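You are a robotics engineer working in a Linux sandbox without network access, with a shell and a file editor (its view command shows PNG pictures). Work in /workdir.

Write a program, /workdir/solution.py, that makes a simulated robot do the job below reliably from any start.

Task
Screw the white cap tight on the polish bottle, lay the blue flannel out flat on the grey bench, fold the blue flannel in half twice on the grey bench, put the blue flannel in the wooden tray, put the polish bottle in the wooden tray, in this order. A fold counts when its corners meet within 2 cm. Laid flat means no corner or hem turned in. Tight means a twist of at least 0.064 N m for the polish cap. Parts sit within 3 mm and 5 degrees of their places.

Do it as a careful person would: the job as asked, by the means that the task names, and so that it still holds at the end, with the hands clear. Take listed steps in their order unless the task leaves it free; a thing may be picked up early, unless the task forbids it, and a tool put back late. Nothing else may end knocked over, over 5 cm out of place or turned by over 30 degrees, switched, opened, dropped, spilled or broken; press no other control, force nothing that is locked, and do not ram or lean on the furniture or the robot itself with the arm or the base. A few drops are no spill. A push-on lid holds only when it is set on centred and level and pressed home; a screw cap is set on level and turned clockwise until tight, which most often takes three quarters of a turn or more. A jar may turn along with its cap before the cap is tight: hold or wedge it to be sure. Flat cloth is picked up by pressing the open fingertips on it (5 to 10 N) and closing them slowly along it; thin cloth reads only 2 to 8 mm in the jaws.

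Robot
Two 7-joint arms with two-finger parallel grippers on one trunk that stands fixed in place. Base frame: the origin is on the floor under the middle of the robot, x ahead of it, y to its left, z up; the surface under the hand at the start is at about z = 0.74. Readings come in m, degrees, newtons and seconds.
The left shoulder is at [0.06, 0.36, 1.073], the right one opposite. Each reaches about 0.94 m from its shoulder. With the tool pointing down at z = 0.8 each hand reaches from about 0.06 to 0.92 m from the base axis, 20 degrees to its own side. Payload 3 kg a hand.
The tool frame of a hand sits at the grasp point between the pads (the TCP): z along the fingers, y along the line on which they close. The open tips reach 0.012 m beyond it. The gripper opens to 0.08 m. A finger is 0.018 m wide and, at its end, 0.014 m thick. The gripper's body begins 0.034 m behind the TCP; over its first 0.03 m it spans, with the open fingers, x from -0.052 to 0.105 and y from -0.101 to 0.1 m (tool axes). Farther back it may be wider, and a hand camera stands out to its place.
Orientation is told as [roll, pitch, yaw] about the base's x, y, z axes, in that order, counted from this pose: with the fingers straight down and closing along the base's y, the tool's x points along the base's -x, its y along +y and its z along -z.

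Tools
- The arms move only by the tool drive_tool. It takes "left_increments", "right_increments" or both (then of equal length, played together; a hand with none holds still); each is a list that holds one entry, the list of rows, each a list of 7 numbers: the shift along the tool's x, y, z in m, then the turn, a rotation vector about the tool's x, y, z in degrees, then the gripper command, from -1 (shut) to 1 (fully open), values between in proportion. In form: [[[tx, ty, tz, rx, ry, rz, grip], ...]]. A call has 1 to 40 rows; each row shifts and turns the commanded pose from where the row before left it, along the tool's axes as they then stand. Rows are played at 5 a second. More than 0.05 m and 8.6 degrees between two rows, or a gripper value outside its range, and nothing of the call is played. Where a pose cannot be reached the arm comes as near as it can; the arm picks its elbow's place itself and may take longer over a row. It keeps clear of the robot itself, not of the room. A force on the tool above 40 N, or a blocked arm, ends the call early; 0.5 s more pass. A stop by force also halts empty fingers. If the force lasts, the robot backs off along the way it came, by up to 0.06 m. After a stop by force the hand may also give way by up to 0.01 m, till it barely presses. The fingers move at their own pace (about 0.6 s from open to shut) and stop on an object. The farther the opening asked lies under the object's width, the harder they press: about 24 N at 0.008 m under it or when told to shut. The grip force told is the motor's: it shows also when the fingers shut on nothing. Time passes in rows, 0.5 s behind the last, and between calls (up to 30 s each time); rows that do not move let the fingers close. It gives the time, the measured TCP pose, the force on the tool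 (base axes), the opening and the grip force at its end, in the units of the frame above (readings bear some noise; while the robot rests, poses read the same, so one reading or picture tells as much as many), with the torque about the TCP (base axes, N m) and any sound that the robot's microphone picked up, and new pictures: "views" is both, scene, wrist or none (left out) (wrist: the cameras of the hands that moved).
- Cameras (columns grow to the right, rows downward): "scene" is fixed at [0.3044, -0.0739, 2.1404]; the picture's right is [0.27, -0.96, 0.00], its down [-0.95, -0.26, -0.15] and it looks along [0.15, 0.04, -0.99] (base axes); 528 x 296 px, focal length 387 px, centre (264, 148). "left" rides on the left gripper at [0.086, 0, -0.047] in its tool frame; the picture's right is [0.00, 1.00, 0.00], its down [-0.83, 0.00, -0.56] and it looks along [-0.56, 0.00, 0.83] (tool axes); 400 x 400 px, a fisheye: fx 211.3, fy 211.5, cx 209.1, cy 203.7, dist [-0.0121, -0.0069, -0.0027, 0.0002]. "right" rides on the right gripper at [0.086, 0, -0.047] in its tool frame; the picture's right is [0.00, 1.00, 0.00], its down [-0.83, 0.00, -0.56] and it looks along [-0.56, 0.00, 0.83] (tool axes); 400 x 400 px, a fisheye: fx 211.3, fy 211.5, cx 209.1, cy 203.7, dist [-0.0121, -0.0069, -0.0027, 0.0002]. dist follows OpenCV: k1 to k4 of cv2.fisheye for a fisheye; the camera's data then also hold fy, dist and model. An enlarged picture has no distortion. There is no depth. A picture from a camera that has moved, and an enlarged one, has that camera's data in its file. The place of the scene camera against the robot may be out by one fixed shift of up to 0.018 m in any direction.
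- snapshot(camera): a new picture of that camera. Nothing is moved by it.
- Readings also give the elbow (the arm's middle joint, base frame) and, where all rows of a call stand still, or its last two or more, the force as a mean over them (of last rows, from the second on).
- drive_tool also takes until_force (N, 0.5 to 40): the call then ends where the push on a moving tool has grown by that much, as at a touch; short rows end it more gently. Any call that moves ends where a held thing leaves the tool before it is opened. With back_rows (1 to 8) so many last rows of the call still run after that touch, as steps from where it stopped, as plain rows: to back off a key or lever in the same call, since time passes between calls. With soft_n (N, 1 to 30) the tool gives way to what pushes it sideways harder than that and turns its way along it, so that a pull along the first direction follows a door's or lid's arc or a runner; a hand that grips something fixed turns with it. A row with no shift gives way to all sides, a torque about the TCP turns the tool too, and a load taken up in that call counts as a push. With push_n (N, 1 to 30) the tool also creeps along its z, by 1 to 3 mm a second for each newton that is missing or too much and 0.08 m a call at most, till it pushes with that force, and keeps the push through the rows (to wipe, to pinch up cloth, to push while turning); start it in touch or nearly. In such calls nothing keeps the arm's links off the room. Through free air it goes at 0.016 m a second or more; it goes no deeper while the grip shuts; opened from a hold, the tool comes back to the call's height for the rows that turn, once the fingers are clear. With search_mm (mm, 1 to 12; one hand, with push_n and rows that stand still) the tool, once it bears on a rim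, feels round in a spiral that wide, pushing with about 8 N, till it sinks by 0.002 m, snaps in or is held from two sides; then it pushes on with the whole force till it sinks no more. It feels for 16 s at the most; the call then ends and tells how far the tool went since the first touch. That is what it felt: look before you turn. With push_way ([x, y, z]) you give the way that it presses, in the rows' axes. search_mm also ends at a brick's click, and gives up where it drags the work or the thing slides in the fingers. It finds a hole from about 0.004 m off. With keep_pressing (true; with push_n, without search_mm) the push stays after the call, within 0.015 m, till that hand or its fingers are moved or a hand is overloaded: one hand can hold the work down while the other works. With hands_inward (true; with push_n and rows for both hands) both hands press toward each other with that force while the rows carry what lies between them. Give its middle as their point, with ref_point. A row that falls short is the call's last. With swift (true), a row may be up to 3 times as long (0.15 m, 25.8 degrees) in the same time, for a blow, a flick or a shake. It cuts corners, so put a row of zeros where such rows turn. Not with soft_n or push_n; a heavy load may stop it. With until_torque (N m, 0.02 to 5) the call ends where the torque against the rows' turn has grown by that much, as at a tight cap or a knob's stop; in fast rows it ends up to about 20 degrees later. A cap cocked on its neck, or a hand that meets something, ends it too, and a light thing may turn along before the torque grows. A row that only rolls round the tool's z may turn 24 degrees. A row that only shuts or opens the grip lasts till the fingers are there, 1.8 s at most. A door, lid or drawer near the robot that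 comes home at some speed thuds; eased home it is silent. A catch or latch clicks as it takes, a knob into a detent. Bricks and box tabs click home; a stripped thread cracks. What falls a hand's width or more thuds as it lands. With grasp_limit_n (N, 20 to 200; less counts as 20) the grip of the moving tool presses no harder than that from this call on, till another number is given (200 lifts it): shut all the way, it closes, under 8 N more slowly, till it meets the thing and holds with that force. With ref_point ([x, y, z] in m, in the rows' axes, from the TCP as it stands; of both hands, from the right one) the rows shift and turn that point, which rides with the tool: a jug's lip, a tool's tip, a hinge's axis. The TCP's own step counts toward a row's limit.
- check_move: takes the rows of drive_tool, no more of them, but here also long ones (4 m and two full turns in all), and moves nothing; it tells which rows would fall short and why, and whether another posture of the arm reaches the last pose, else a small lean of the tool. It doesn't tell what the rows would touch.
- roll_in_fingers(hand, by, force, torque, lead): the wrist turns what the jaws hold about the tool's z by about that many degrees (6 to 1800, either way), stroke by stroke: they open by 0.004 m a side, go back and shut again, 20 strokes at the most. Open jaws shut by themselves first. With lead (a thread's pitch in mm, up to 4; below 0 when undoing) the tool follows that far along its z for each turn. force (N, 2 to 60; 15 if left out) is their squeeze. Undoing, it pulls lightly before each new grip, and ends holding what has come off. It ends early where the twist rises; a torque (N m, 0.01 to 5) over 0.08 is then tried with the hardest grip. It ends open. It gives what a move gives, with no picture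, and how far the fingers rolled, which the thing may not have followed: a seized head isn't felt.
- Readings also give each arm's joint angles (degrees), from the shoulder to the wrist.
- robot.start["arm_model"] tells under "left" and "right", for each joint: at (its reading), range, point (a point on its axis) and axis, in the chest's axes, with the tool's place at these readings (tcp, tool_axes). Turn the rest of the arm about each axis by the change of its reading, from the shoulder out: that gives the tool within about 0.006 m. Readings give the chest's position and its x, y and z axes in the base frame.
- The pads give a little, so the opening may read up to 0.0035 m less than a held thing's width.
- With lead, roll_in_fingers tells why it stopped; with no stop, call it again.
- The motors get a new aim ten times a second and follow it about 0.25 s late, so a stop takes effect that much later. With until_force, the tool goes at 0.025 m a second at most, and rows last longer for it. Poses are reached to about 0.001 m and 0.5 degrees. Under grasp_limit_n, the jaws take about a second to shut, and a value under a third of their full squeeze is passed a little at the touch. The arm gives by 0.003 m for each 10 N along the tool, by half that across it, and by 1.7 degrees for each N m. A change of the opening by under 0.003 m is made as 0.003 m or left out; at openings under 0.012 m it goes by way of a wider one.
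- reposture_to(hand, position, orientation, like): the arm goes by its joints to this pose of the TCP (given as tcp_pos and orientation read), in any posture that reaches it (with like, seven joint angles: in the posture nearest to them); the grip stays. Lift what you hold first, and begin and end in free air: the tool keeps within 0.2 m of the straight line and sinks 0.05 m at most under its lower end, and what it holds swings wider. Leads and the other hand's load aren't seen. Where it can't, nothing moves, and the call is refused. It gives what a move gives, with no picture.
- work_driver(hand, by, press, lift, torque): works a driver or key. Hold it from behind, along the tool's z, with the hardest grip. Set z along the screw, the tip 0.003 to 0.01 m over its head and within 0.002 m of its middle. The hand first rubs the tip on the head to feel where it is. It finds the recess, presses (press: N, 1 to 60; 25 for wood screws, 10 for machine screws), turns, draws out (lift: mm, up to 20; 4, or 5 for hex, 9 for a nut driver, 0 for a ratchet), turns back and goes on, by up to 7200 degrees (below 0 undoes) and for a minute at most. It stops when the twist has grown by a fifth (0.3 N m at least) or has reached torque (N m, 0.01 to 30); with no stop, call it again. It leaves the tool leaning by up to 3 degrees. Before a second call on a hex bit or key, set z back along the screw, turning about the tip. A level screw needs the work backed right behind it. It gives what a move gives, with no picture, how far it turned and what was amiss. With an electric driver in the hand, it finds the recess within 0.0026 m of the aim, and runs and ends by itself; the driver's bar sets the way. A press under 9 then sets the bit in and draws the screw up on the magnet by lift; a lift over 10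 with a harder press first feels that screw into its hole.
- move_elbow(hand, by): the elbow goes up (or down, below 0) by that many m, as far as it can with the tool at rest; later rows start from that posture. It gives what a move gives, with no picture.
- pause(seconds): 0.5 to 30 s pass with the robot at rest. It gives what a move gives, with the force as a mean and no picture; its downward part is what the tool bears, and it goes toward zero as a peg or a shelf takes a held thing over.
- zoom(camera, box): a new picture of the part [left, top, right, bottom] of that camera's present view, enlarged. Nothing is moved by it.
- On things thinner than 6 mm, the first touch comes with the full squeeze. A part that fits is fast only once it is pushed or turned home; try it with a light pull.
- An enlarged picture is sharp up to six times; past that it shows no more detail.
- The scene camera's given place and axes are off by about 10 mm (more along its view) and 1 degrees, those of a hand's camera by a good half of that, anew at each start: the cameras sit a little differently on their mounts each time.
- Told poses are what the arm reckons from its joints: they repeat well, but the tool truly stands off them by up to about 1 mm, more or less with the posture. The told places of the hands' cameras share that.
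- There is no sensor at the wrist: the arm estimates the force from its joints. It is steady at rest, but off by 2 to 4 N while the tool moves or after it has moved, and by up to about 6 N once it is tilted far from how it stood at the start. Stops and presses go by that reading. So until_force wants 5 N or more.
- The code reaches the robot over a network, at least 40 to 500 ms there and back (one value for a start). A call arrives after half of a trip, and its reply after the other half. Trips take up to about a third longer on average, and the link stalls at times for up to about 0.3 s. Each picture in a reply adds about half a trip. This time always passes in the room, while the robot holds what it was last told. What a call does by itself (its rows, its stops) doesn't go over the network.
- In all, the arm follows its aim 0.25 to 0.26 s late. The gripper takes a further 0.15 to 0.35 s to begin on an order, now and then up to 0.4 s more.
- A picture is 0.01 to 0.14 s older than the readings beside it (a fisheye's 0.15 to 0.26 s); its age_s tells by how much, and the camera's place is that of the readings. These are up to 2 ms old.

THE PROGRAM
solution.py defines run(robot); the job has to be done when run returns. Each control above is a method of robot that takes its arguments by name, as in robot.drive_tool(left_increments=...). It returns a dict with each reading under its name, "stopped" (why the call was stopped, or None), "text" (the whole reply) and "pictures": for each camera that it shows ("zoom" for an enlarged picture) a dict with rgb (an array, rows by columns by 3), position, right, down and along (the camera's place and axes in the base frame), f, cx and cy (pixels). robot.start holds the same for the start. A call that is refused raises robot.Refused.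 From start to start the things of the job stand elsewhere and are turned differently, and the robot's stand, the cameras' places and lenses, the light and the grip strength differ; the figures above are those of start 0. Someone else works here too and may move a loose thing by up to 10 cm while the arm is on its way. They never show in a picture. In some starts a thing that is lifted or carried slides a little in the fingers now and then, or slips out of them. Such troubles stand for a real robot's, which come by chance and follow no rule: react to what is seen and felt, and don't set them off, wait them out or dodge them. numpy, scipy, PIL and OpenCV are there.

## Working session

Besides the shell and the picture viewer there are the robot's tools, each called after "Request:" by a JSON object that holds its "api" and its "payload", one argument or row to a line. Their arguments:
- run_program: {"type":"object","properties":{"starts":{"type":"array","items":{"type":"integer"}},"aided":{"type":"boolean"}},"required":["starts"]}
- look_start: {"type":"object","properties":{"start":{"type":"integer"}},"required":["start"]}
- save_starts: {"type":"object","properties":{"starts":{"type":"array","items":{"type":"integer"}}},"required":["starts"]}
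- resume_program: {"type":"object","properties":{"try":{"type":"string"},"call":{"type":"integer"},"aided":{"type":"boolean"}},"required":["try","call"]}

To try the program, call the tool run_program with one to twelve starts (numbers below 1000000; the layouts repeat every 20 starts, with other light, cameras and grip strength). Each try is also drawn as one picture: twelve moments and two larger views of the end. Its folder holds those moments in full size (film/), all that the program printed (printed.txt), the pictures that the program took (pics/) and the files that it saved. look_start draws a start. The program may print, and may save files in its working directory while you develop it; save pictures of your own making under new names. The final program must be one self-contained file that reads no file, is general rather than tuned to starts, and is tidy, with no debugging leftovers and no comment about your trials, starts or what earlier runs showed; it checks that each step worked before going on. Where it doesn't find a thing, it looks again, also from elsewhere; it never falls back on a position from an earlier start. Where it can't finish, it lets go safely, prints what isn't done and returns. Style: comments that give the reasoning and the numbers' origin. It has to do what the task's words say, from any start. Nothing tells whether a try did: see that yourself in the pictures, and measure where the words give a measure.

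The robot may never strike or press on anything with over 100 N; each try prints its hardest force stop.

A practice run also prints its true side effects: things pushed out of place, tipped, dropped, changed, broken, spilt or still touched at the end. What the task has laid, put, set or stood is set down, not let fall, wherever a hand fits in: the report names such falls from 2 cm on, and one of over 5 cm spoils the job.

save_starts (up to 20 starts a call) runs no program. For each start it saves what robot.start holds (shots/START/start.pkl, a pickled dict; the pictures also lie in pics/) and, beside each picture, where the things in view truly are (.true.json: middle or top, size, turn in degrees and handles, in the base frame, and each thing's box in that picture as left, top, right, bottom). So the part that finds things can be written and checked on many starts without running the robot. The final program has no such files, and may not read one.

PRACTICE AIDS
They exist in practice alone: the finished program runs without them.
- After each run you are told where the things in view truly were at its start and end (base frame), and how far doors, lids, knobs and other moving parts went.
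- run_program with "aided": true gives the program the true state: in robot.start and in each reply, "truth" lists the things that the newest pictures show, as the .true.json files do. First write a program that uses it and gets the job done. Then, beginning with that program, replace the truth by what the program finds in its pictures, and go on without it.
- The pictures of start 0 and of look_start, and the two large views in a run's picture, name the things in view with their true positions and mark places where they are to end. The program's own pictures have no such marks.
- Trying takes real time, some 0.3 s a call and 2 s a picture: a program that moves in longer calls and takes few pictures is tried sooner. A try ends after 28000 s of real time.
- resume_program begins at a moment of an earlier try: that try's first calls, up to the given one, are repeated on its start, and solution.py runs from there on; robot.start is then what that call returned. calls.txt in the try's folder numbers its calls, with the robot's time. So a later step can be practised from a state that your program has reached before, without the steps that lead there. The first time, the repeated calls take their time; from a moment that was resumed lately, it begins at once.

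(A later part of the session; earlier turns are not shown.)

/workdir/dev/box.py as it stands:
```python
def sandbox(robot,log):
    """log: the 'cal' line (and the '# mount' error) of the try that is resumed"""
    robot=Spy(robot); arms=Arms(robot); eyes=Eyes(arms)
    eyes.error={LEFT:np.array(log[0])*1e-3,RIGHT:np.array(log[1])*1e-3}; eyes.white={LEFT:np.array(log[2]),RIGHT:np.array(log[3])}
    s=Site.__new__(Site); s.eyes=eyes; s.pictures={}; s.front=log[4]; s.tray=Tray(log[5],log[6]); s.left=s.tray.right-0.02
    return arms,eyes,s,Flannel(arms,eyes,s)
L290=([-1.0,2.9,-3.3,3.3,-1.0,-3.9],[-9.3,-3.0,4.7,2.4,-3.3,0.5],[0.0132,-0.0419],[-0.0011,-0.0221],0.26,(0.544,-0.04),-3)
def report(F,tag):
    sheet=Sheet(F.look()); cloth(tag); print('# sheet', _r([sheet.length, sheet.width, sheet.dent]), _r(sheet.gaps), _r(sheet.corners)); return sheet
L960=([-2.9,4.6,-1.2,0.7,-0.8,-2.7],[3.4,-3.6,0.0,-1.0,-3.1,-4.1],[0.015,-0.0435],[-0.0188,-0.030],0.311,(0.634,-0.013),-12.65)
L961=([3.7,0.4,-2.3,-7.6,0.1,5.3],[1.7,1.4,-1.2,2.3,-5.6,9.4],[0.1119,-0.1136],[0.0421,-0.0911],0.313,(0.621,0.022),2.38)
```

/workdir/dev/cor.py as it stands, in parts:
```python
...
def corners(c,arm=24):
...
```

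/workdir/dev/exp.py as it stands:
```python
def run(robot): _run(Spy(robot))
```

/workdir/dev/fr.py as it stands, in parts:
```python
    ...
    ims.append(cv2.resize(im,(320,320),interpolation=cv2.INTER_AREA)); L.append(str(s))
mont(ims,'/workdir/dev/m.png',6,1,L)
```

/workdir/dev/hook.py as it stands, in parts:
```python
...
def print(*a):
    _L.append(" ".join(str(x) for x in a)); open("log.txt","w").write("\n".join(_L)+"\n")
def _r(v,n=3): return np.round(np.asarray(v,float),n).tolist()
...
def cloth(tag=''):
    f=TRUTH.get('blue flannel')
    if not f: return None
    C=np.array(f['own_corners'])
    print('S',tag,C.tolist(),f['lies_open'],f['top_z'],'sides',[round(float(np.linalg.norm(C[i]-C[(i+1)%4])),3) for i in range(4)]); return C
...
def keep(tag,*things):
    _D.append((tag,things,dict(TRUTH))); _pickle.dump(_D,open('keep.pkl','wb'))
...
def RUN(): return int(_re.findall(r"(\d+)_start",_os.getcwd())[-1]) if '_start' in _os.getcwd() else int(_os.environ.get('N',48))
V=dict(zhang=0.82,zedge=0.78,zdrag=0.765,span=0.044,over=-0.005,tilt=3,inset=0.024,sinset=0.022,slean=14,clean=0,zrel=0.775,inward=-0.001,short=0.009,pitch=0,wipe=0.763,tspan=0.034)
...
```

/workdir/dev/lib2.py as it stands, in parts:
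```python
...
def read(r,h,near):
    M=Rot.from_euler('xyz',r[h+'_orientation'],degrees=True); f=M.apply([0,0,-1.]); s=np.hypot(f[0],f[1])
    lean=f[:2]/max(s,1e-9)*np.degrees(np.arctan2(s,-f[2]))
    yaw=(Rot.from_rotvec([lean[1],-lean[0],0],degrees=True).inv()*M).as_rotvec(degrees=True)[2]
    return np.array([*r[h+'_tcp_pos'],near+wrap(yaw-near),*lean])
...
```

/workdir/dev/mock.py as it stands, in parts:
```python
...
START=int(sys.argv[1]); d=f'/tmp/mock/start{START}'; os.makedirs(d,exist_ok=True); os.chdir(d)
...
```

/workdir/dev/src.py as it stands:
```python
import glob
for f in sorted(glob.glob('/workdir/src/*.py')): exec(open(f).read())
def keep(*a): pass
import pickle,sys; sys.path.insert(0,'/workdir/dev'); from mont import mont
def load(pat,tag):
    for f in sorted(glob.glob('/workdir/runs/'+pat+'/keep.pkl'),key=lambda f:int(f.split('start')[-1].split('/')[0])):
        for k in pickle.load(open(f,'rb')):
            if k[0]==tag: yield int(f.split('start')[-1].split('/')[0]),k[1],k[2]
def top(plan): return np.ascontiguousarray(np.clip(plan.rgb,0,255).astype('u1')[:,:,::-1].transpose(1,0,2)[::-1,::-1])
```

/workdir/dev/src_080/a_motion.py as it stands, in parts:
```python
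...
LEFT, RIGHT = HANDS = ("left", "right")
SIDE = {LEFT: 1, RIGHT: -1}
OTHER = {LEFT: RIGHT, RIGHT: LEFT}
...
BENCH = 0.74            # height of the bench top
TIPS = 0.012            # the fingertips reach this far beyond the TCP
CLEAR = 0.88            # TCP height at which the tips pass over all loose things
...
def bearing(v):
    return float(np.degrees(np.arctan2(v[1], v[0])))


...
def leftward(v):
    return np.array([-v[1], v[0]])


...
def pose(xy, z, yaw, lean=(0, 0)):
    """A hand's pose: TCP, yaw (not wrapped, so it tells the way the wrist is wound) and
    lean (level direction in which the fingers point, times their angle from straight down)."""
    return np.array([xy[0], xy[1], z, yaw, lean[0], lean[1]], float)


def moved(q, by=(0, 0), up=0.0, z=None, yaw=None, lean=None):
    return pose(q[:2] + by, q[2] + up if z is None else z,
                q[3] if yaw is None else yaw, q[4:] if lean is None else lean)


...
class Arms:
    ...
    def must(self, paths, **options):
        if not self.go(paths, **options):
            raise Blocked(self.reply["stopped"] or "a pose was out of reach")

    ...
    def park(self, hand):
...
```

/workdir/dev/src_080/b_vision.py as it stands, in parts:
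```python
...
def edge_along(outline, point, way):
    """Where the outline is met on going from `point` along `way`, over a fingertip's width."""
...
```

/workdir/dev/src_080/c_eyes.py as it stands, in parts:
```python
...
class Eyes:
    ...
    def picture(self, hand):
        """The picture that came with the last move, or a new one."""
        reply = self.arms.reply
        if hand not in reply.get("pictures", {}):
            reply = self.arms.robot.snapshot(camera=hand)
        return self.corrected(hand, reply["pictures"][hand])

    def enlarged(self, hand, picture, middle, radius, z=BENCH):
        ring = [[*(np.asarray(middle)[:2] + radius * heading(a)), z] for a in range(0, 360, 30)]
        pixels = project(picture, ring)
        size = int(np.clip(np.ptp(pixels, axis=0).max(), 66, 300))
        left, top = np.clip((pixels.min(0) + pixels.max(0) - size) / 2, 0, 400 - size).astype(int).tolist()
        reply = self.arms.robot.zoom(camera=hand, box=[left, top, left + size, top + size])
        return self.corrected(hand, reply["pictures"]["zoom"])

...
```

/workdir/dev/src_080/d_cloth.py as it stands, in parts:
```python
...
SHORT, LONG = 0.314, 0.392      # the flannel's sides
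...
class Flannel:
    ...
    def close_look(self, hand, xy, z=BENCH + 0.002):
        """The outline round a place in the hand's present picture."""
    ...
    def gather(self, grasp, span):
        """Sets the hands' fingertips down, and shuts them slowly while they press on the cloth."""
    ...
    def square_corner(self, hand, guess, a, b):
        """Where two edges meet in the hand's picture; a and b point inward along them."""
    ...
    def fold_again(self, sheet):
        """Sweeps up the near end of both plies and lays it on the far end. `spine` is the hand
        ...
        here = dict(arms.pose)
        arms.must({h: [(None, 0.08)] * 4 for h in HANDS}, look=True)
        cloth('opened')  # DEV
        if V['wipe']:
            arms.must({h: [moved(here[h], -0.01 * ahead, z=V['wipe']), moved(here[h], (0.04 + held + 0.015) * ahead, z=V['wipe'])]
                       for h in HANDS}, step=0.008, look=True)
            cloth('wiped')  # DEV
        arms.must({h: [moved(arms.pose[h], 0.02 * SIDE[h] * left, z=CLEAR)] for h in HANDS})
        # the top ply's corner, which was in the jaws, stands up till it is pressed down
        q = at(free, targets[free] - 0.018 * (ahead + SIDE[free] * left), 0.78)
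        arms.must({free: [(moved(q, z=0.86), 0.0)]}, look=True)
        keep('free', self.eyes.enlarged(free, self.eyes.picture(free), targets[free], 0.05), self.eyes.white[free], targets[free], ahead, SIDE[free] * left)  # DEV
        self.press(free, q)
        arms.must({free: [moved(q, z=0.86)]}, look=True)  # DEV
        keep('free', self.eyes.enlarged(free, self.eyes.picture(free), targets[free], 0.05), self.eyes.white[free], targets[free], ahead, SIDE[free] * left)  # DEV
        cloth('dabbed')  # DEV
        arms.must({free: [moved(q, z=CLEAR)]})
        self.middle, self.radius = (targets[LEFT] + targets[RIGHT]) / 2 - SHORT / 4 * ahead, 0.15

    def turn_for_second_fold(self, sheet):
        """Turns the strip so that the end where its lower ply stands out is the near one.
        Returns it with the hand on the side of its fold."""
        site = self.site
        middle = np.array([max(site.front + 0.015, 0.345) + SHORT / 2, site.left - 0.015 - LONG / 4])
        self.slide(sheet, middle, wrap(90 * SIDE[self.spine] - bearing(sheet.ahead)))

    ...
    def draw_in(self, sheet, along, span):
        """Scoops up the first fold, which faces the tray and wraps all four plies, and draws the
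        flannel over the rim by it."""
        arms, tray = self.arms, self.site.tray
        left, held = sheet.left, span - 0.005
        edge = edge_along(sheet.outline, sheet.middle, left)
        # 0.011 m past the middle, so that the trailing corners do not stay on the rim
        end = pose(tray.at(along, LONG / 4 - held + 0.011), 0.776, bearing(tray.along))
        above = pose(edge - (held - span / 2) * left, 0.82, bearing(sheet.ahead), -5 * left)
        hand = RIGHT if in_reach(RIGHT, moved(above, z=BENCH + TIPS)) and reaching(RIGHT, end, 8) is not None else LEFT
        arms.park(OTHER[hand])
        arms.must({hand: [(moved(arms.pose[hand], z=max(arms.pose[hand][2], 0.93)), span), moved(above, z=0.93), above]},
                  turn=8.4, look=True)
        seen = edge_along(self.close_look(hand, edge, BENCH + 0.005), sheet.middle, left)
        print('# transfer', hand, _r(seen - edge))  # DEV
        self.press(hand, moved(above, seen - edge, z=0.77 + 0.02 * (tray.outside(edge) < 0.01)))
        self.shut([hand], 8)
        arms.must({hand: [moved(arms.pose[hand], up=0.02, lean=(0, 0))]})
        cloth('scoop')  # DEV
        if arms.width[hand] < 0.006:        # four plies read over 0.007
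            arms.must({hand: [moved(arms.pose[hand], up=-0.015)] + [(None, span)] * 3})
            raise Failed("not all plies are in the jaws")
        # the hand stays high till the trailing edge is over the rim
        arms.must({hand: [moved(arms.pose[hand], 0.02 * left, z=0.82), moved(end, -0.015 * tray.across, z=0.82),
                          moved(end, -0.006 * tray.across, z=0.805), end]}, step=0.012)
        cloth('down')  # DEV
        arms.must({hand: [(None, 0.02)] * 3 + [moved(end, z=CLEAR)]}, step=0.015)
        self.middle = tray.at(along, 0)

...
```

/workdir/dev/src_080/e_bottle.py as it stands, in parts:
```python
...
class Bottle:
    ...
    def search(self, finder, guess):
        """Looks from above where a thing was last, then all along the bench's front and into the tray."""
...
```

```bash
cd /workdir && sed -n '/# lean/,/^S dabbed/p' runs/080_start1013/log.txt | cut -c1-200 | grep -v "^# "; ls runs/080_start1013/c3[01]*
```

```text
299 fold_again:1197 t634+4.4(5) r[0.447, -0.255, 0.839][-3, 0, 89] w44.0 F[0, 0, 1] q[-23, 6, 35, 158, -14, 15, -63]  
300 fold_again:1197 t640+5.6(7) l[0.445, -0.106, 0.84][3, -14, -91] w44.5 F[-2, 1, -2] q[16, 32, 32, 123, -24, 18, -27]  
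301 gather:1101 t641+1.4(2) l[0.446, -0.107, 0.766][3, -14, -91] w44.5 F[1, 2, 2] q[23, 41, 23, 120, -30, 12, -23] r[0.447, -0.254, 0.766][-3, 0, 89] w44.0 F[-1, 0, 0] q[-5, 21, 12, 152, -44, 6, -40] 
302 gather:1103 t643+2.0(5) l[0.445, -0.108, 0.756][3, -14, -92] w44.5 F[0, 0, 0] q[24, 42, 22, 119, -30, 11, -23] stopped in row 7 (left hand): the force on the tool changed by as much as was asked; 
303 gather:1103 t646+2.5(9) r[0.447, -0.254, 0.754][-3, 0, 89] w44.0 F[-2, -1, 1] q[-2, 24, 8, 150, -47, 5, -37] stopped in row 8 (right hand): the force on the tool changed by as much as was asked; t
304 shut:1112 t656+9.7(35) l[0.446, -0.11, 0.755][3, -14, -91] w6.3 F[0, 1, 7] q[24, 43, 22, 118, -30, 11, -23] r[0.448, -0.254, 0.754][-3, 0, 89] w6.1 F[-2, 0, 7] q[-1, 23, 7, 150, -48, 4, -36]  
S swept [[0.732, -0.277, 0.741], [0.444, -0.267, 0.741], [0.435, -0.276, 0.769], [0.725, -0.276, 0.746]] 0.48 0.771 sides [0.288, 0.031, 0.291, 0.009]
305 carry:1093 t659+3.7(16) l[0.564, -0.111, 0.854][0, -14, -91] w6.0 F[0, 2, -1] q[10, 44, 35, 101, -21, 35, -40] r[0.565, -0.257, 0.856][0, 0, 89] w2.7 F[-1, 0, 0] q[-24, 19, 33, 134, -20, 32, -64] 
S carry [[0.732, -0.277, 0.741], [0.564, -0.27, 0.842], [0.562, -0.28, 0.874], [0.725, -0.276, 0.746]] 0.32 0.874 sides [0.196, 0.034, 0.207, 0.009]
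306 carry:1093 t662+2.8(11) l[0.647, -0.109, 0.826][0, -14, -90] w6.0 F[0, 2, 0] q[13, 56, 32, 82, -21, 41, -45] r[0.646, -0.253, 0.826][0, 0, 89] w2.7 F[0, 0, -1] q[-18, 33, 28, 116, -25, 37, -62]  
S carry [[0.732, -0.277, 0.741], [0.645, -0.267, 0.813], [0.643, -0.277, 0.845], [0.725, -0.276, 0.746]] 0.26 0.845 sides [0.113, 0.034, 0.129, 0.009]
307 carry:1093 t665+2.5(10) l[0.682, -0.11, 0.775][0, -14, -90] w6.0 F[2, 1, 1] q[15, 66, 30, 68, -21, 44, -48] r[0.683, -0.254, 0.776][0, 0, 90] w2.7 F[0, -1, 0] q[-14, 44, 24, 106, -28, 36, -63]  
S carry [[0.733, -0.276, 0.741], [0.681, -0.267, 0.762], [0.68, -0.277, 0.794], [0.726, -0.276, 0.748]] 0.26 0.794 sides [0.057, 0.034, 0.065, 0.01]
308 fold_again:1227 t668+2.9(7) l[0.682, -0.11, 0.775][0, -14, -90] w80.1 F[2, 1, 1] q[15, 66, 30, 68, -21, 43, -48] r[0.683, -0.254, 0.776][0, 0, 90] w80.1 F[0, -1, 0] q[-14, 44, 24, 106, -28, 36, -6
S opened [[0.733, -0.276, 0.741], [0.702, -0.269, 0.758], [0.731, -0.276, 0.755], [0.727, -0.276, 0.745]] 0.26 0.759 sides [0.036, 0.03, 0.011, 0.007]
309 fold_again:1230 t672+4.9(14) l[0.776, -0.11, 0.769][13, -23, -92] w80.1 F[-4, 2, 6] q[18, 82, 30, 43, -20, 37, -58] r[0.776, -0.253, 0.763][0, 0, 90] w80.1 F[-1, 0, 0] q[-9, 59, 23, 79, -26, 48, -
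S wiped [[0.724, -0.295, 0.741], [0.698, -0.277, 0.758], [0.722, -0.294, 0.754], [0.719, -0.293, 0.745]] 0.26 0.759 sides [0.036, 0.03, 0.01, 0.007]
310 fold_again:1233 t674+1.6(3) l[0.775, -0.09, 0.875][14, -23, -92] w80.1 F[-2, 2, 0] q[12, 64, 32, 62, -20, 37, -55] r[0.776, -0.273, 0.88][0, 0, 90] w80.1 F[-1, 1, 0] q[-14, 47, 28, 83, -24, 56, -7
311 fold_again:1236 t676+1.7(2) r[0.712, -0.259, 0.86][0, 0, 90] w0.0 F[-1, -1, 1] q[-16, 38, 28, 101, -24, 47, -67]  
313 press:787 t677+1.7(1) r[0.713, -0.26, 0.78][0, 0, 90] w0.0 F[-1, 0, 1] q[-13, 47, 24, 99, -28, 40, -65]  
314 press:788 t681+3.7(8) r[0.714, -0.259, 0.757][0, 0, 90] w0.0 F[-2, 0, 1] q[-12, 50, 23, 98, -29, 38, -64] stopped in row 15 (right hand): the force on the tool changed by as much as was asked; the
315 fold_again:1239 t683+1.9(5) r[0.713, -0.259, 0.859][0, 0, 90] w0.0 F[-2, -2, 0] q[-16, 38, 28, 101, -24, 47, -67]  
S dabbed [[0.725, -0.295, 0.741], [0.698, -0.277, 0.757], [0.723, -0.295, 0.753], [0.719, -0.293, 0.744]] 0.26 0.759 sides [0.036, 0.031, 0.01, 0.007]
runs/080_start1013/c300_left.jpg
runs/080_start1013/c305_left.jpg
runs/080_start1013/c305_right.jpg
runs/080_start1013/c306_left.jpg
runs/080_start1013/c306_right.jpg
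runs/080_start1013/c307_left.jpg
runs/080_start1013/c307_right.jpg
runs/080_start1013/c308_left.jpg
runs/080_start1013/c308_right.jpg
runs/080_start1013/c309_left.jpg
runs/080_start1013/c309_right.jpg
runs/080_start1013/c311_right.jpg
runs/080_start1013/c312_zoom.jpg
runs/080_start1013/c315_right.jpg
runs/080_start1013/c316_zoom.jpg
runs/080_start1013/c319_right.jpg
```

```bash
cd /workdir && cat > dev/f2.py <<'E'
# fold 2 in detail: the two carried corners relative to the free hand (mm: ahead, outward, up), then where they land
import glob,re,ast,numpy as np,sys
for pat in sys.argv[1:]:
  for f in sorted(glob.glob('/workdir/runs/'+pat+'/log.txt')):
    L=open(f).read().split('\n'); idx=[i for i,l in enumerate(L) if l.startswith('# lean')]
    for l in L:
        if l.startswith('# variant'): print('   ',l[:200])
    for i0 in idx:
        lean=ast.literal_eval(L[i0][7:]); spine,free=list(lean); out=1 if free=='left' else -1; s=f.split('/')[-2]+' '+free[0]; n=0; ks=None
        for i in range(i0+1,len(L)):
            l=L[i]
            if l.startswith('# lean'): break
            m=re.match(r'S (carry|opened|wiped|dabbed|rubbed|fold_again|fixed) (\[\[.*\]\])',l)
            if not m: continue
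            C=np.array(ast.literal_eval(m[2]))*1000
            if m[1]=='carry':
                n+=1
                h=re.search(r' %s(\[.*?\])\[.*?\] w(\S+)'%free[0],L[i-1])
                if n==2 and h:
                    p=np.array(ast.literal_eval(h[1]))*1000; ks=np.argsort(-C[:,2])[:2]; s+=' w%s held'%h[2]
                    for k in sorted(ks): d=C[k]-p; s+=' %d(%d,%d,%d)'%(k,d[0],out*d[1],d[2])
            elif ks is not None and m[1]!='fold_again':
                base=np.mean([C[k] for k in range(4) if k not in ks],0); s+=' |%s'%m[1][0]
                for k in sorted(ks): d=C[k]-base; s+=' (%d,%d,%d)'%(d[0],out*d[1],C[k,2]-740)
                s+=' M%d'%np.linalg.norm(C[:,None]-C[None],axis=-1).max()
        if ks is not None: print(s)
E
python3 dev/f2.py '054*' '060*' '075*' '076*' '080*' | grep -v variant
```

```text
075_start961 l w5.1 held 1(-1,8,7) 2(-1,20,-18) |o (12,-8,6) (-5,-4,19) M21 |w (13,-4,1) (16,-4,8) M19
076_start981 l w5.6 held 1(-2,21,-5) 2(-1,18,-15) |o (-4,-2,17) (-12,-2,16) M21 |w (2,-2,7) (-4,-3,11) M12
076_start982 l w2.8 held 2(-175,15,-15) 3(-173,-292,-12)
076_start982 l w2.4 held 0(-176,21,-13) 1(-179,-290,-19)
076_start983 l w4.7 held 1(-1,24,-6) 2(-1,20,-14) |o (-6,-3,20) (-13,-2,20) M24 |w (-1,-4,12) (-8,0,14) M16
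076_start984 l w4.6 held 1(-6,23,-9) 2(-6,17,-20) |o (-7,-7,19) (-16,-9,22) M28 |w (1,-6,4) (-4,-7,6) M11
076_start985 l w11.7 held 1(0,13,15) 2(-33,-22,-79) |o (-7,-14,28) (-114,-31,6) M124 |w (0,-12,19) (-12,-2,18) M21
076_start987 l w3.5 held 1(-1,11,6) 2(-3,20,-13) |o (-20,-21,45) (-31,-19,43) M53 |w (2,-9,4) (0,-5,8) M11
076_start988 l w11.6 held 1(-6,22,-9) 2(-8,20,-13) |o (-1,-4,13) (-13,-6,20) M23 |w (1,-4,10) (-6,-5,12) M13
076_start989 l w5.5 held 1(-2,23,-3) 2(-1,22,-13) |o (-52,-4,29) (-63,-5,22) M69 |w (-4,1,15) (-8,1,18) M18
076_start990 l w3.8 held 1(-1,7,6) 2(-2,14,-3) |o (-39,-12,29) (-63,-11,23) M69 |w (-1,-11,9) (-7,3,16) M17
080_start1005 l w6.7 held 1(-5,21,-6) 2(-5,24,-14) |o (-8,0,19) (-16,2,22) M26 |w (-5,-1,15) (-10,3,17) M19 |d (-7,0,17) (-9,3,16) M17
080_start1006 r w3.5 held 1(-15,-3,-17) 2(-2,24,-11) |o (-67,0,8) (-15,9,26) M82 |w (-29,-33,21) (-6,3,31) M61 |d (-54,-19,8) (1,2,31) M72
080_start1007 r w3.2 held 1(-1,13,-13) 2(-7,25,-8) |o (-27,-9,26) (-4,-5,32) M41 |w (-23,-9,20) (2,0,6) M34 |d (-23,-8,18) (2,0,10) M33
080_start1011 l w3.6 held 0(-8,25,-9) 3(-1,15,-14) |o (3,-2,20) (-26,-5,19) M34 |w (6,-6,15) (-24,8,20) M34 |d (6,-6,15) (-24,8,19) M33
080_start1012 l w8.7 held 1(-3,8,4) 2(-5,18,-3) |o (1,-3,6) (-17,1,14) M21 |w (-1,-4,5) (-11,11,14) M20 |d (-1,-4,5) (-11,12,13) M20
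080_start1013 r w2.7 held 1(-1,14,-13) 2(-3,24,19) |o (-28,-7,18) (1,0,15) M36 |w (-23,-17,18) (0,0,14) M35 |d (-24,-17,17) (1,1,13) M36
080_start1014 l w4.5 held 1(-2,21,-6) 2(-2,18,-16) |o (-9,10,15) (-16,4,20) M24 |w (-5,11,12) (-10,7,12) M17 |d (-4,11,11) (-10,8,13) M17
080_start1015 l w4.6 held 0(-2,22,-13) 3(-1,9,8) |o (-22,1,27) (-5,-6,21) M34 |w (-4,3,14) (0,2,5) M14 |d (-8,3,17) (0,0,6) M18
080_start1017 l w5.1 held 1(-2,8,7) 2(-4,19,-16) |o (1,-5,8) (-13,-3,19) M23 |w (0,-5,4) (-9,1,15) M17 |d (-1,-5,4) (-9,0,16) M18
080_start1018 l w4.3 held 1(-1,9,7) 2(-3,20,-13) |o (-1,-10,22) (-18,-4,26) M24 |w (-4,-11,10) (-13,0,20) M20 |d (-4,-10,9) (-12,0,20) M20
080_start1019 r w3.5 held 0(0,25,-8) 3(-11,21,-6) |o (-24,6,17) (-57,-2,32) M67 |w (-6,2,18) (-24,-6,17) M32 |d (-7,1,19) (-25,-7,17) M33
```

```bash
cd /workdir && cat dev/mk.sh; cat >> dev/box.py <<'E'
L1005=([5.8, 3.9, -4.1, 0.7, 0.0, -2.1],[-5.9, -2.6, 1.7, -1.2, -8.8, 6.6],[-0.012,-0.0001],[-0.0855,0.0139],0.262,(0.633,0.151),-0.03)
L1019=([2.6, 1.8, -4.1, -3.6, -0.5, 1.9],[4.1, 4.7, -6.0, -5.7, 6.4, -8.0],[0.0887,-0.0848],[0.0531,-0.0484],0.362,(0.62,-0.02),-1.14)
E
cat > dev/exp081.py <<'E'
def peek(F,hand,xy,ahead,out,tag):
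    arms=F.arms
    yaw=bearing(leftward(ahead))-180*(hand==LEFT)
    arms.park(OTHER[hand])
    arms.must({hand:[(moved(arms.pose[hand],z=0.9),0.08),pose(xy-0.018*(ahead+out),0.86,yaw)]},look=True)
    keep('free',F.eyes.enlarged(hand,F.eyes.picture(hand),xy,0.05),F.eyes.white[hand],xy,ahead,out); cloth(tag)
def fold_one_hand(F,sheet):
    arms, spine, ahead, left = F.arms, F.spine, sheet.ahead, sheet.left
    hand=RIGHT; free=OTHER[spine]; out=SIDE[free]*left; k=HANDS.index(free)
    corner,target=sheet.corners[k],sheet.corners[3-k]
    span,over,inset=V['span'],V['over'],V['inset']
    yaw=bearing(left)
    print('# lean',{'x':0,RIGHT:0})
    q=pose(corner+(over+span/2)*ahead-inset*out,0.86,yaw,V['tilt']*ahead)
    arms.must({hand:[(moved(arms.pose[hand],z=max(arms.pose[hand][2],CLEAR)),span),q]},turn=8.4,look=True)
    outline=F.close_look(hand,q[:2],BENCH+0.003)
    edge=edge_along(outline,q[:2]+0.02*ahead,-ahead); side=edge_along(outline,q[:2]+0.02*ahead,out); inset=(side-q[:2])@out
    F.gather({hand:pose(edge+(over+span/2)*ahead,BENCH+TIPS,yaw,V['tilt']*ahead)},span)
    start,held=arms.pose[hand],span+over; radius=SHORT/2-held
    def height(a): return max(V['zrel'],BENCH+TIPS+0.9*radius*np.sin(a))
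    arms.must({hand:[pose(start[:2]+radius*(1-np.cos(a))*ahead,height(a),yaw) for a in np.radians([0,30,60,90])]},step=0.02,look=True); cloth('carry')
    target=target-span/2*ahead
    for angles in ([70,45],[25,0]):
        target=F.square_corner(hand,target,-ahead,-out); print('# target',_r(target))
        end=target-(inset+V['inward'])*out
        arms.must({hand:[pose(end-(held+V['short']+radius*(1-np.cos(a)))*ahead,height(a),yaw) for a in np.radians(angles)]},step=0.015,look=True); cloth('carry')
    here=arms.pose[hand]
    arms.must({hand:[(None,0.08)]*4},look=True); cloth('opened')
    arms.must({hand:[moved(here,-0.01*ahead,z=V['wipe']),moved(here,(0.04+held+0.015)*ahead,z=V['wipe'])]},step=0.008,look=True); cloth('wiped')
    arms.must({hand:[moved(arms.pose[hand],z=CLEAR)]})
    F.middle,F.radius=target-SHORT/4*ahead-LONG/4*out,0.15
def run(robot):
    arms,eyes,site,F=sandbox(robot,globals().get('L%d'%START,L1005)); n=RUN()
    F.middle,F.radius=np.array([site.front+0.11,site.left-0.19]),0.21
    var={81:dict(one=0,spine=LEFT,inset=0.045,sinset=0.014),82:dict(one=1,spine=LEFT,inset=0.065)}
    V.update(var.get(n,var[81])); print('# variant',var.get(n))
    try:
        sheet=report(F,'fold_once'); F.spine=V['spine']
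        F.turn_for_second_fold(sheet); sheet=report(F,'turned')
        fold_one_hand(F,sheet) if V['one'] else F.fold_again(sheet)
        sheet=report(F,'fold_again'); free=OTHER[F.spine]
        peek(F,RIGHT,sheet.corners[3-HANDS.index(free)],sheet.ahead,SIDE[free]*sheet.left,'fixed')
    except Failed as e: print('FAILED',e)
E
python3 - <<'E'
import re
p='/workdir/src/d_cloth.py'; s=open(p).read()
a=s.index("        # the top ply's corner, which was in the jaws"); b=s.index("        self.middle, self.radius = (targets[LEFT] + targets[RIGHT])")
s=s[:a]+s[b:]
s=s.replace("seen = edge_along(self.close_look(hand, edge, BENCH + 0.005), sheet.middle, left)","seen = edge_along(self.close_look(hand, edge, BENCH + 0.005), edge - 0.04 * left, left)")
open(p,'w').write(s)
E
cp dev/exp081.py dev/exp.py; sh dev/mk.sh; sed -n 1,80p dev/mock.py
```

```text
cd /workdir; cat src/*.py dev/hook.py dev/box.py dev/exp.py > solution.py; python3 -c "import ast;ast.parse(open('solution.py').read())"
python3 dev/names.py solution.py
# kinematic stand-in for smoke tests: python3 dev/mock.py START
import sys,os,pickle,numpy as np,cv2
sys.path.insert(0,'/workdir/dev'); from lay import truth
from scipy.spatial.transform import Rotation as Rot
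START=int(sys.argv[1]); d=f'/tmp/mock/start{START}'; os.makedirs(d,exist_ok=True); os.chdir(d)
S={}; exec(compile(open('/workdir/solution.py').read(),'solution.py','exec'),S)
T=truth(START%20); st=pickle.load(open(f'/workdir/shots/{START%20}/start.pkl','rb'))
W=dict(cloth=np.array(T['blue flannel']['own_corners'])[[3,0,2],:2],bottle=np.array(T['polish bottle']['centre'][:2]),cap=np.array([*T['polish cap']['centre'][:2],.757]) if 'polish cap' in T else np.array([.44,.05,.757]),capped=False,turned=0)
tray=S['Tray'](T['care tray']['top'][:2],T['care tray']['yaw']+90); front=T['grey bench']['top'][0]-.435
def rect(c,yaw,l,w): u=S['heading'](yaw); v=S['leftward'](u); return np.array([c-u*l/2+v*w/2,c-u*l/2-v*w/2,c+u*l/2-v*w/2,c+u*l/2+v*w/2])
def render(p,n):
    px=np.stack(np.meshgrid(np.arange(n),np.arange(n)),-1); q=(px-[p['cx'],p['cy']])/p['f']
    if p.get('model'): r=np.linalg.norm(q,axis=-1,keepdims=True)+1e-9; v=np.dstack([q/r*np.sin(r),np.cos(r)])
    else: v=np.dstack([q,np.ones((n,n))])
    v=v@np.array([p['right'],p['down'],p['along']]); at=lambda z:p['position'][:2]+v[...,:2]*((z-p['position'][2])/np.minimum(v[...,2:],-1e-3))
    im=np.full((n,n,3),120,'u1'); im[at(.74)[...,0]<front]=(50,40,35); im[tray.outside(at(.765))<0]=(85,55,42)
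    xy=at(.742); C=W['cloth']; sd=np.array([(xy-a)@S['leftward'](b-a) for a,b in zip(C,np.roll(C,-1,0))]); im[((sd>0).all(0)|(sd<0).all(0))&(xy[...,0]>front)]=(50,85,130)
    im[np.linalg.norm(at(W['cap'][2])-W['cap'][:2],axis=-1)<.0125]=215
    for z in np.arange(.74,.826,.004): im[np.linalg.norm(at(z)-W['bottle'],axis=-1)<.021]=(95,45,12)
    im[np.linalg.norm(at(.845)-W['bottle'],axis=-1)<.011]=(95,45,12)
    im[np.linalg.norm(at(.848 if W['capped'] else .8455)-W['bottle'],axis=-1)<(.0125 if W['capped'] else .0082)]=215
    return im
class Robot:
    class Refused(Exception): pass
    def __init__(s):
        s.t=0; s.p={h:np.array(st[h+'_tcp_pos']) for h in S['HANDS']}; s.R={h:np.diag([-1.,1,-1]) for h in s.p}; s.w={h:.08 for h in s.p}; s.yaw={h:0. for h in s.p}; s.held={h:None for h in s.p}
        s.start=dict(st,**s.reply([])); s.start['pictures']=st['pictures']
    def cam(s,h):
        R=s.R[h]; return dict(position=s.p[h]+R@[.086,0,-.047],right=R@[0,1,0],down=R@[-.829,0,-.559],along=R@[-.559,0,.829],f=211.,fy=211.,cx=205.,cy=203.,dist=[0,0,0,0],model='fisheye')
    def reply(s,views,stopped=None,text=''):
        r=dict(time_s=s.t,stopped=stopped,text=text,pictures={})
        for h in s.p:
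            r[h+'_tcp_pos']=s.p[h].copy(); r[h+'_orientation']=Rot.from_matrix(s.R[h]@np.diag([-1.,1,-1])).as_euler('xyz',degrees=True); r[h+'_width']=max(s.w[h],{'cap':.024,'bottle':.041,None:.007}[s.held[h]])
            r[h+'_grasp_force']=0; r[h+'_contact_force']=[0,0,0]; r[h+'_ft_torque']=[0,0,0]
            j=S['SIDE'][h]*(s.yaw[h]-S['bearing'](S['outward'](h,s.p[h]))); r[h+'_joint angles']=[0]*6+[j]
            if not -209<j<119: print('JOINT7',h,round(j),sys._getframe(5).f_code.co_name)
            if h in views: c=s.cam(h); r['pictures'][h]=dict(c,rgb=render(c,400))
        C=W['cloth'] if len(W['cloth'])==4 else W['cloth'][[0,1,2,2]]
        r['truth']=[v for k,v in T.items() if k!='blue flannel']+[dict(T['blue flannel'],own_corners=np.c_[C,[.741]*4].tolist())]
        return r
    def drive_tool(s,views=None,**k):
        hs=[h for h in s.p if h+'_increments' in k]; stop=None
        for h in hs:
            rows=k[h+'_increments'][0]; assert 0<len(rows)<=40; s.t+=.2*len(rows)/len(hs)+.5
            for r in rows:
                r=np.array(r); assert np.linalg.norm(r[:3])<=.05 and abs(r[6])<=1+1e-9 and (np.linalg.norm(r[3:6])<=8.6 or (np.linalg.norm(np.r_[r[:3]*100,r[3:5]])<1e-3 and abs(r[5])<=24)),r
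                s.p[h]=s.p[h]+s.R[h]@r[:3]; s.R[h]=s.R[h]@Rot.from_rotvec(r[3:6],degrees=True).as_matrix(); s.yaw[h]-=r[5]; w0=s.w[h]; s.w[h]=(r[6]+1)*.04
                onb=np.linalg.norm(s.p[h][:2]-W['bottle'])<.008; floor=.752
                if s.w[h]<.02<w0 and not s.held[h]:
                    if onb and s.p[h][2]<.83: s.held[h]='bottle'
                    elif np.linalg.norm(s.p[h]-W['cap'])<.012: s.held[h]='cap'
                if s.held[h]=='cap' and s.w[h]>.026 and not W['capped']: W['cap'][2]=.757+.005*(tray.outside(W['cap'][:2])<0)
                if s.w[h]>{'cap':.026,'bottle':.043,None:0}[s.held[h]]: s.held[h]=None
                if s.held[h]=='bottle': W['bottle']=s.p[h][:2].copy(); floor=.819+.005*(tray.outside(W['bottle'])<0)
                if s.held[h]=='cap' and not W['capped']:
                    W['cap']=s.p[h]+[0,0,.002]
                    if onb and s.p[h][2]<.852: W['capped']=True
                if W['capped']: W['cap']=np.append(W['bottle'],.848)
                if onb and s.held[h]=='cap': floor=.8505 if W['turned']<200 else .8475; W['turned']+=r[5]
                elif onb and s.w[h]<.01 and not s.held[h]: floor=.861
                if s.p[h][2]<floor and (k.get('until_force') or k.get('push_n')):
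                    s.p[h][2]=floor
                    if k.get('until_force'): stop='the push grew'; break
        return s.reply(hs if views else [],stop)
    def check_move(s,**k): return dict(text='ok')
    def snapshot(s,camera): return s.reply([camera]) if camera!='scene' else dict(s.reply([]),pictures=st['pictures'])
    def pause(s,seconds): return s.reply([])
    def zoom(s,camera,box):
        c=s.cam(camera); q=(np.array([box[0]+box[2],box[1]+box[3]])/2-[c['cx'],c['cy']])/211; r=np.linalg.norm(q)+1e-9
        a=np.append(q/r*np.sin(r),np.cos(r))@np.array([c['right'],c['down'],c['along']]); rt=S['unit'](np.cross(c['down'],a))
        z=dict(position=c['position'],along=a,right=rt,down=np.cross(a,rt),cx=250.,cy=250.,f=250/np.tan((box[2]-box[0])/2/211)); return dict(s.reply([]),pictures={'zoom':dict(z,rgb=render(z,500))})
F=S['Flannel']; R=Robot()
def after(name,fn):
    old=getattr(F,name)
    def new(self,*a,**k): r=old(self,*a,**k); fn(self,*a); return r
    setattr(F,name,new)
after('bring_near',lambda f,c,o:W.update(cloth=W['cloth']+R.p['right'][:2]-c.tip))
after('hang_and_lay',lambda f,a:W.update(cloth=rect((R.p['left']+R.p['right'])[:2]/2-[.196,0],0,.389,.311)))
after('draw_on',lambda f,s,by:W.update(cloth=W['cloth']+[by,0]))
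after('fold_once',lambda f,*a:W.update(cloth=rect(f.middle,0,.196,.311)))
```

```bash
cd /workdir && awk '$2>230 && $2<245' runs/080_start1005/calls.txt; echo; awk '$2>350 && $2<362' runs/080_start1019/calls.txt; BOX=1 N=82 python3 dev/mock.py 1005 FAILED Error | tail -5; BOX=1 N=81 python3 dev/mock.py 1005 FAILED Error | tail -5
```

```text
103 232.2 s drive_tool
104 236.1 s drive_tool
105 238.9 s drive_tool
106 239.0 s zoom
107 242.6 s drive_tool
108 244.0 s drive_tool

137 353.8 s drive_tool
138 356.9 s drive_tool
139 357.4 s zoom
140 361.5 s drive_tool
1005 t=56

1005 t=71
```

Request:
{"api": "resume_program", "payload": {
  "try": "080_start1005",
  "call": 105,
  "aided": true
}}

```text
start 1005: the program ran to its end; ended at 310 s after 29 calls; force stops 0; side effects: none; picture: runs/081_start1005/film.png
truly, at the start (base frame, m): polish bottle middle [0.4, 0.237, 0.792], turned 36.0 degrees; polish cap middle [0.41, 0.013, 0.748], turned 6.0 degrees; blue flannel middle [0.506, -0.22, 0.761], its own corners [[0.414, -0.228, 0.741], [0.495, -0.26, 0.741], [0.653, -0.213, 0.742], [0.443, -0.087, 0.741]], 26% lying open; grey bench top [0.695, 0.268, 0.74], turned -90.0 degrees; care tray top [0.633, 0.154, 0.745], turned -90.0 degrees; black power plug middle [0.463, 0.338, 0.745], turned -170.0 degrees; wooden tray middle [0.633, 0.154, 0.752], turned -90.0 degrees; black power lead middle [0.463, 0.49, 0.742]; white power plug middle [0.413, 0.331, 0.745], turned -168.0 degrees; wiring chart middle [0.833, 0.635, 0.948], turned -90.0 degrees; white power lead middle [0.413, 0.44, 0.742]; orange patch plug middle [0.363, 0.372, 0.746], turned -160.0 degrees; pedalboard middle [0.606, 0.635, 0.78], turned -90.0 degrees
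truly, at the end (base frame, m): polish bottle middle [0.399, 0.243, 0.792], turned 93.0 degrees; polish cap middle [0.399, 0.243, 0.84], turned -104.0 degrees; blue flannel middle [0.567, -0.1, 0.744], its own corners [[0.651, -0.187, 0.752], [0.641, -0.191, 0.743], [0.649, -0.191, 0.741], [0.627, -0.189, 0.749]], 26% lying open; grey bench top [0.695, 0.268, 0.74], turned -90.0 degrees; care tray top [0.633, 0.154, 0.745], turned -90.0 degrees; blue patch lead middle [0.313, 0.635, 0.743]; orange patch lead middle [0.363, 0.475, 0.743]; black power lead middle [0.463, 0.49, 0.742]; white power lead middle [0.413, 0.44, 0.742]; pedalboard middle [0.606, 0.635, 0.78], turned -90.0 degrees; wooden tray middle [0.633, 0.154, 0.752], turned -90.0 degrees; white power plug middle [0.413, 0.331, 0.745], turned -168.0 degrees; black power plug middle [0.463, 0.338, 0.745], turned -170.0 degrees; string stock case middle [1.025, -0.225, 0.8], turned -96.0 degrees
```

```bash
cd /workdir; python3 dev/f2.py '081*'; grep "FAILED\|# sheet" runs/081*/log.txt
```

```text
    # variant {'one': 0, 'spine': 'left', 'inset': 0.045, 'sinset': 0.014}
081_start1005 r w2.6 held 0(-11,45,-3) 3(-6,33,-9) |o (5,-3,15) (-20,-4,11) M26 |w (7,-4,5) (-18,-2,9) M25 |f (6,-4,12) (-18,-2,9) M24
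# sheet [0.196, 0.317, 0.002] [0.001, 0.005, 0.001, 0.002] [[0.289, 0.005], [0.287, -0.315], [0.484, -0.313], [0.484, 0.001]]
# sheet [0.316, 0.194, 0.001] [0.002, 0.0, 0.002, 0.001] [[0.345, -0.002], [0.345, -0.197], [0.659, -0.198], [0.663, -0.005]]
# sheet [0.158, 0.197, 0.001] [0.002, 0.002, 0.002, 0.0] [[0.487, 0.002], [0.489, -0.197], [0.648, -0.19], [0.643, 0.005]]
```

```bash
cd /workdir; cat dev/fr.py; cat > dev/sh.py <<'E'
# montage of a run's wrist pictures: python3 dev/sh.py RUN from to [hand]
import sys,glob,re,cv2,numpy as np
fs=[f for f in sorted(glob.glob('/workdir/runs/%s*/c*.jpg'%sys.argv[1])) if int(sys.argv[2])<=int(f.split('/')[-1][1:4])<=int(sys.argv[3]) and (len(sys.argv)<5 or re.search(sys.argv[4],f.split('/')[-1]))]
ims=[]
for f in fs:
    im=cv2.imread(f)
    if 'zoom' not in f: im=im[120:400,60:340]
    im=cv2.resize(im,(420,420),interpolation=cv2.INTER_CUBIC); cv2.putText(im,f.split('/')[-1][:-4],(4,16),0,0.55,(0,255,255),1); ims.append(im)
n=4
while len(ims)%n: ims.append(np.zeros_like(ims[0]))
cv2.imwrite('/workdir/dev/m.png',np.vstack([np.hstack(ims[i:i+n]) for i in range(0,len(ims),n)]))
E
python3 dev/sh.py 081 12 30 'right|zoom'; grep -c . runs/081*/log.txt; cut -c1-170 runs/081*/log.txt | sed -n '/# lean/,$p' | grep -v "^S\|^#"
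```

```text
exec(open('/workdir/dev/src.py').read())
ims=[];L=[]
for s,(pic,white,tg,ahead,out),T in load(sys.argv[1],'free'):
    im=np.ascontiguousarray(pic['rgb'][:,:,::-1]); im=np.clip(im*1.25,0,255).astype('u1')
    C=np.array(T['blue flannel']['own_corners'])
    for i,p in enumerate(project(pic,C)): cv2.circle(im,tuple(p.astype(int).tolist()),4,(0,0,255),1); cv2.putText(im,str(i),tuple((p+5).astype(int).tolist()),0,0.6,(0,0,255),1)
    ims.append(cv2.resize(im,(320,320),interpolation=cv2.INTER_AREA)); L.append(str(s))
mont(ims,'/workdir/dev/m.png',6,1,L)
42
13 fold_again:1197 t268+3.9(4) r[0.36, -0.151, 0.84][-2, 0, 90] w44.0 F[-1, 0, 1] q[42, 0, -8, 164, -5, 14, -51]  
14 fold_again:1197 t273+5.0(6) l[0.362, -0.016, 0.839][3, -14, -91] w43.5 F[3, 1, 0] q[24, 15, 26, 148, 6, 6, -48]  
15 gather:1101 t275+1.2(2) l[0.363, -0.016, 0.766][3, -14, -90] w43.5 F[2, 1, 1] q[32, 28, 17, 145, 2, -5, -46] r[0.364, -0.151, 0.765][-3, 0, 90] w44.0 F[0, 1, 0] q[41, 
16 gather:1103 t276+1.9(4) l[0.364, -0.017, 0.756][3, -14, -91] w43.5 F[2, 0, -1] q[33, 30, 16, 144, 2, -6, -47] stopped in row 7 (left hand): the force on the tool chang
17 gather:1103 t279+2.1(8) r[0.363, -0.151, 0.754][-3, 0, 90] w44.0 F[-1, 0, 2] q[41, 20, -6, 160, -4, -3, -50] stopped in row 8 (right hand): the force on the tool chang
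18 shut:1112 t283+4.8(22) l[0.364, -0.017, 0.755][4, -14, -91] w6.4 F[1, 1, 7] q[33, 30, 15, 144, 2, -6, -46] r[0.364, -0.151, 0.755][-4, 0, 90] w2.9 F[-2, 2, 6] q[40, 20
19 carry:1093 t287+3.5(28) l[0.483, -0.018, 0.856][0, -14, -90] w6.2 F[1, 2, -2] q[12, 23, 27, 130, 2, 22, -55] r[0.482, -0.152, 0.855][1, 0, 89] w2.6 F[-2, 0, 0] q[25, 1
20 carry:1093 t290+2.7(19) l[0.558, -0.014, 0.827][0, -14, -88] w6.2 F[-1, 2, 0] q[13, 34, 23, 117, -2, 24, -56] r[0.562, -0.148, 0.827][0, 0, 92] w2.6 F[-1, 0, 1] q[22, 
21 carry:1093 t292+2.2(21) l[0.593, -0.013, 0.775][0, -14, -88] w6.2 F[2, 0, 1] q[14, 44, 20, 109, -4, 23, -56] r[0.6, -0.146, 0.775][0, 0, 92] w2.6 F[0, 0, 1] q[20, 34, 
22 fold_again:1227 t295+2.8(14) l[0.593, -0.013, 0.775][0, -14, -88] w80.0 F[2, 0, 0] q[14, 44, 20, 109, -4, 23, -56] r[0.6, -0.146, 0.775][0, 0, 92] w79.7 F[0, 0, 1] q[2
23 fold_again:1230 t299+4.2(22) l[0.687, -0.009, 0.763][0, -14, -88] w80.0 F[2, 1, 0] q[13, 56, 19, 86, -5, 34, -60] r[0.694, -0.143, 0.763][0, 0, 92] w79.7 F[-1, 1, 1] q
24 fold_again:1233 t300+1.2(4) l[0.686, 0.011, 0.879][0, -14, -88] w80.0 F[3, 0, -1] q[9, 41, 22, 93, -3, 42, -61] r[0.694, -0.163, 0.88][0, 0, 92] w79.7 F[0, 0, 0] q[16,
25 park:231 t304+4.2(6) l[0.358, 0.62, 1.0][0, 0, -87] w80.0 F[0, 1, 0] q[-34, -21, -7, 152, -3, 49, -127]  
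26 survey:705 t307+2.7(4) r[0.565, -0.072, 1.115][0, 0, 92] w79.7 F[0, 0, 0] q[23, 4, 7, 107, 0, 69, -62]  
28 peek:1768 t310+3.0(4) r[0.63, -0.172, 0.86][0, 0, 92] w79.7 F[-1, 1, 0] q[17, 26, 1, 117, -1, 37, -73]  
```

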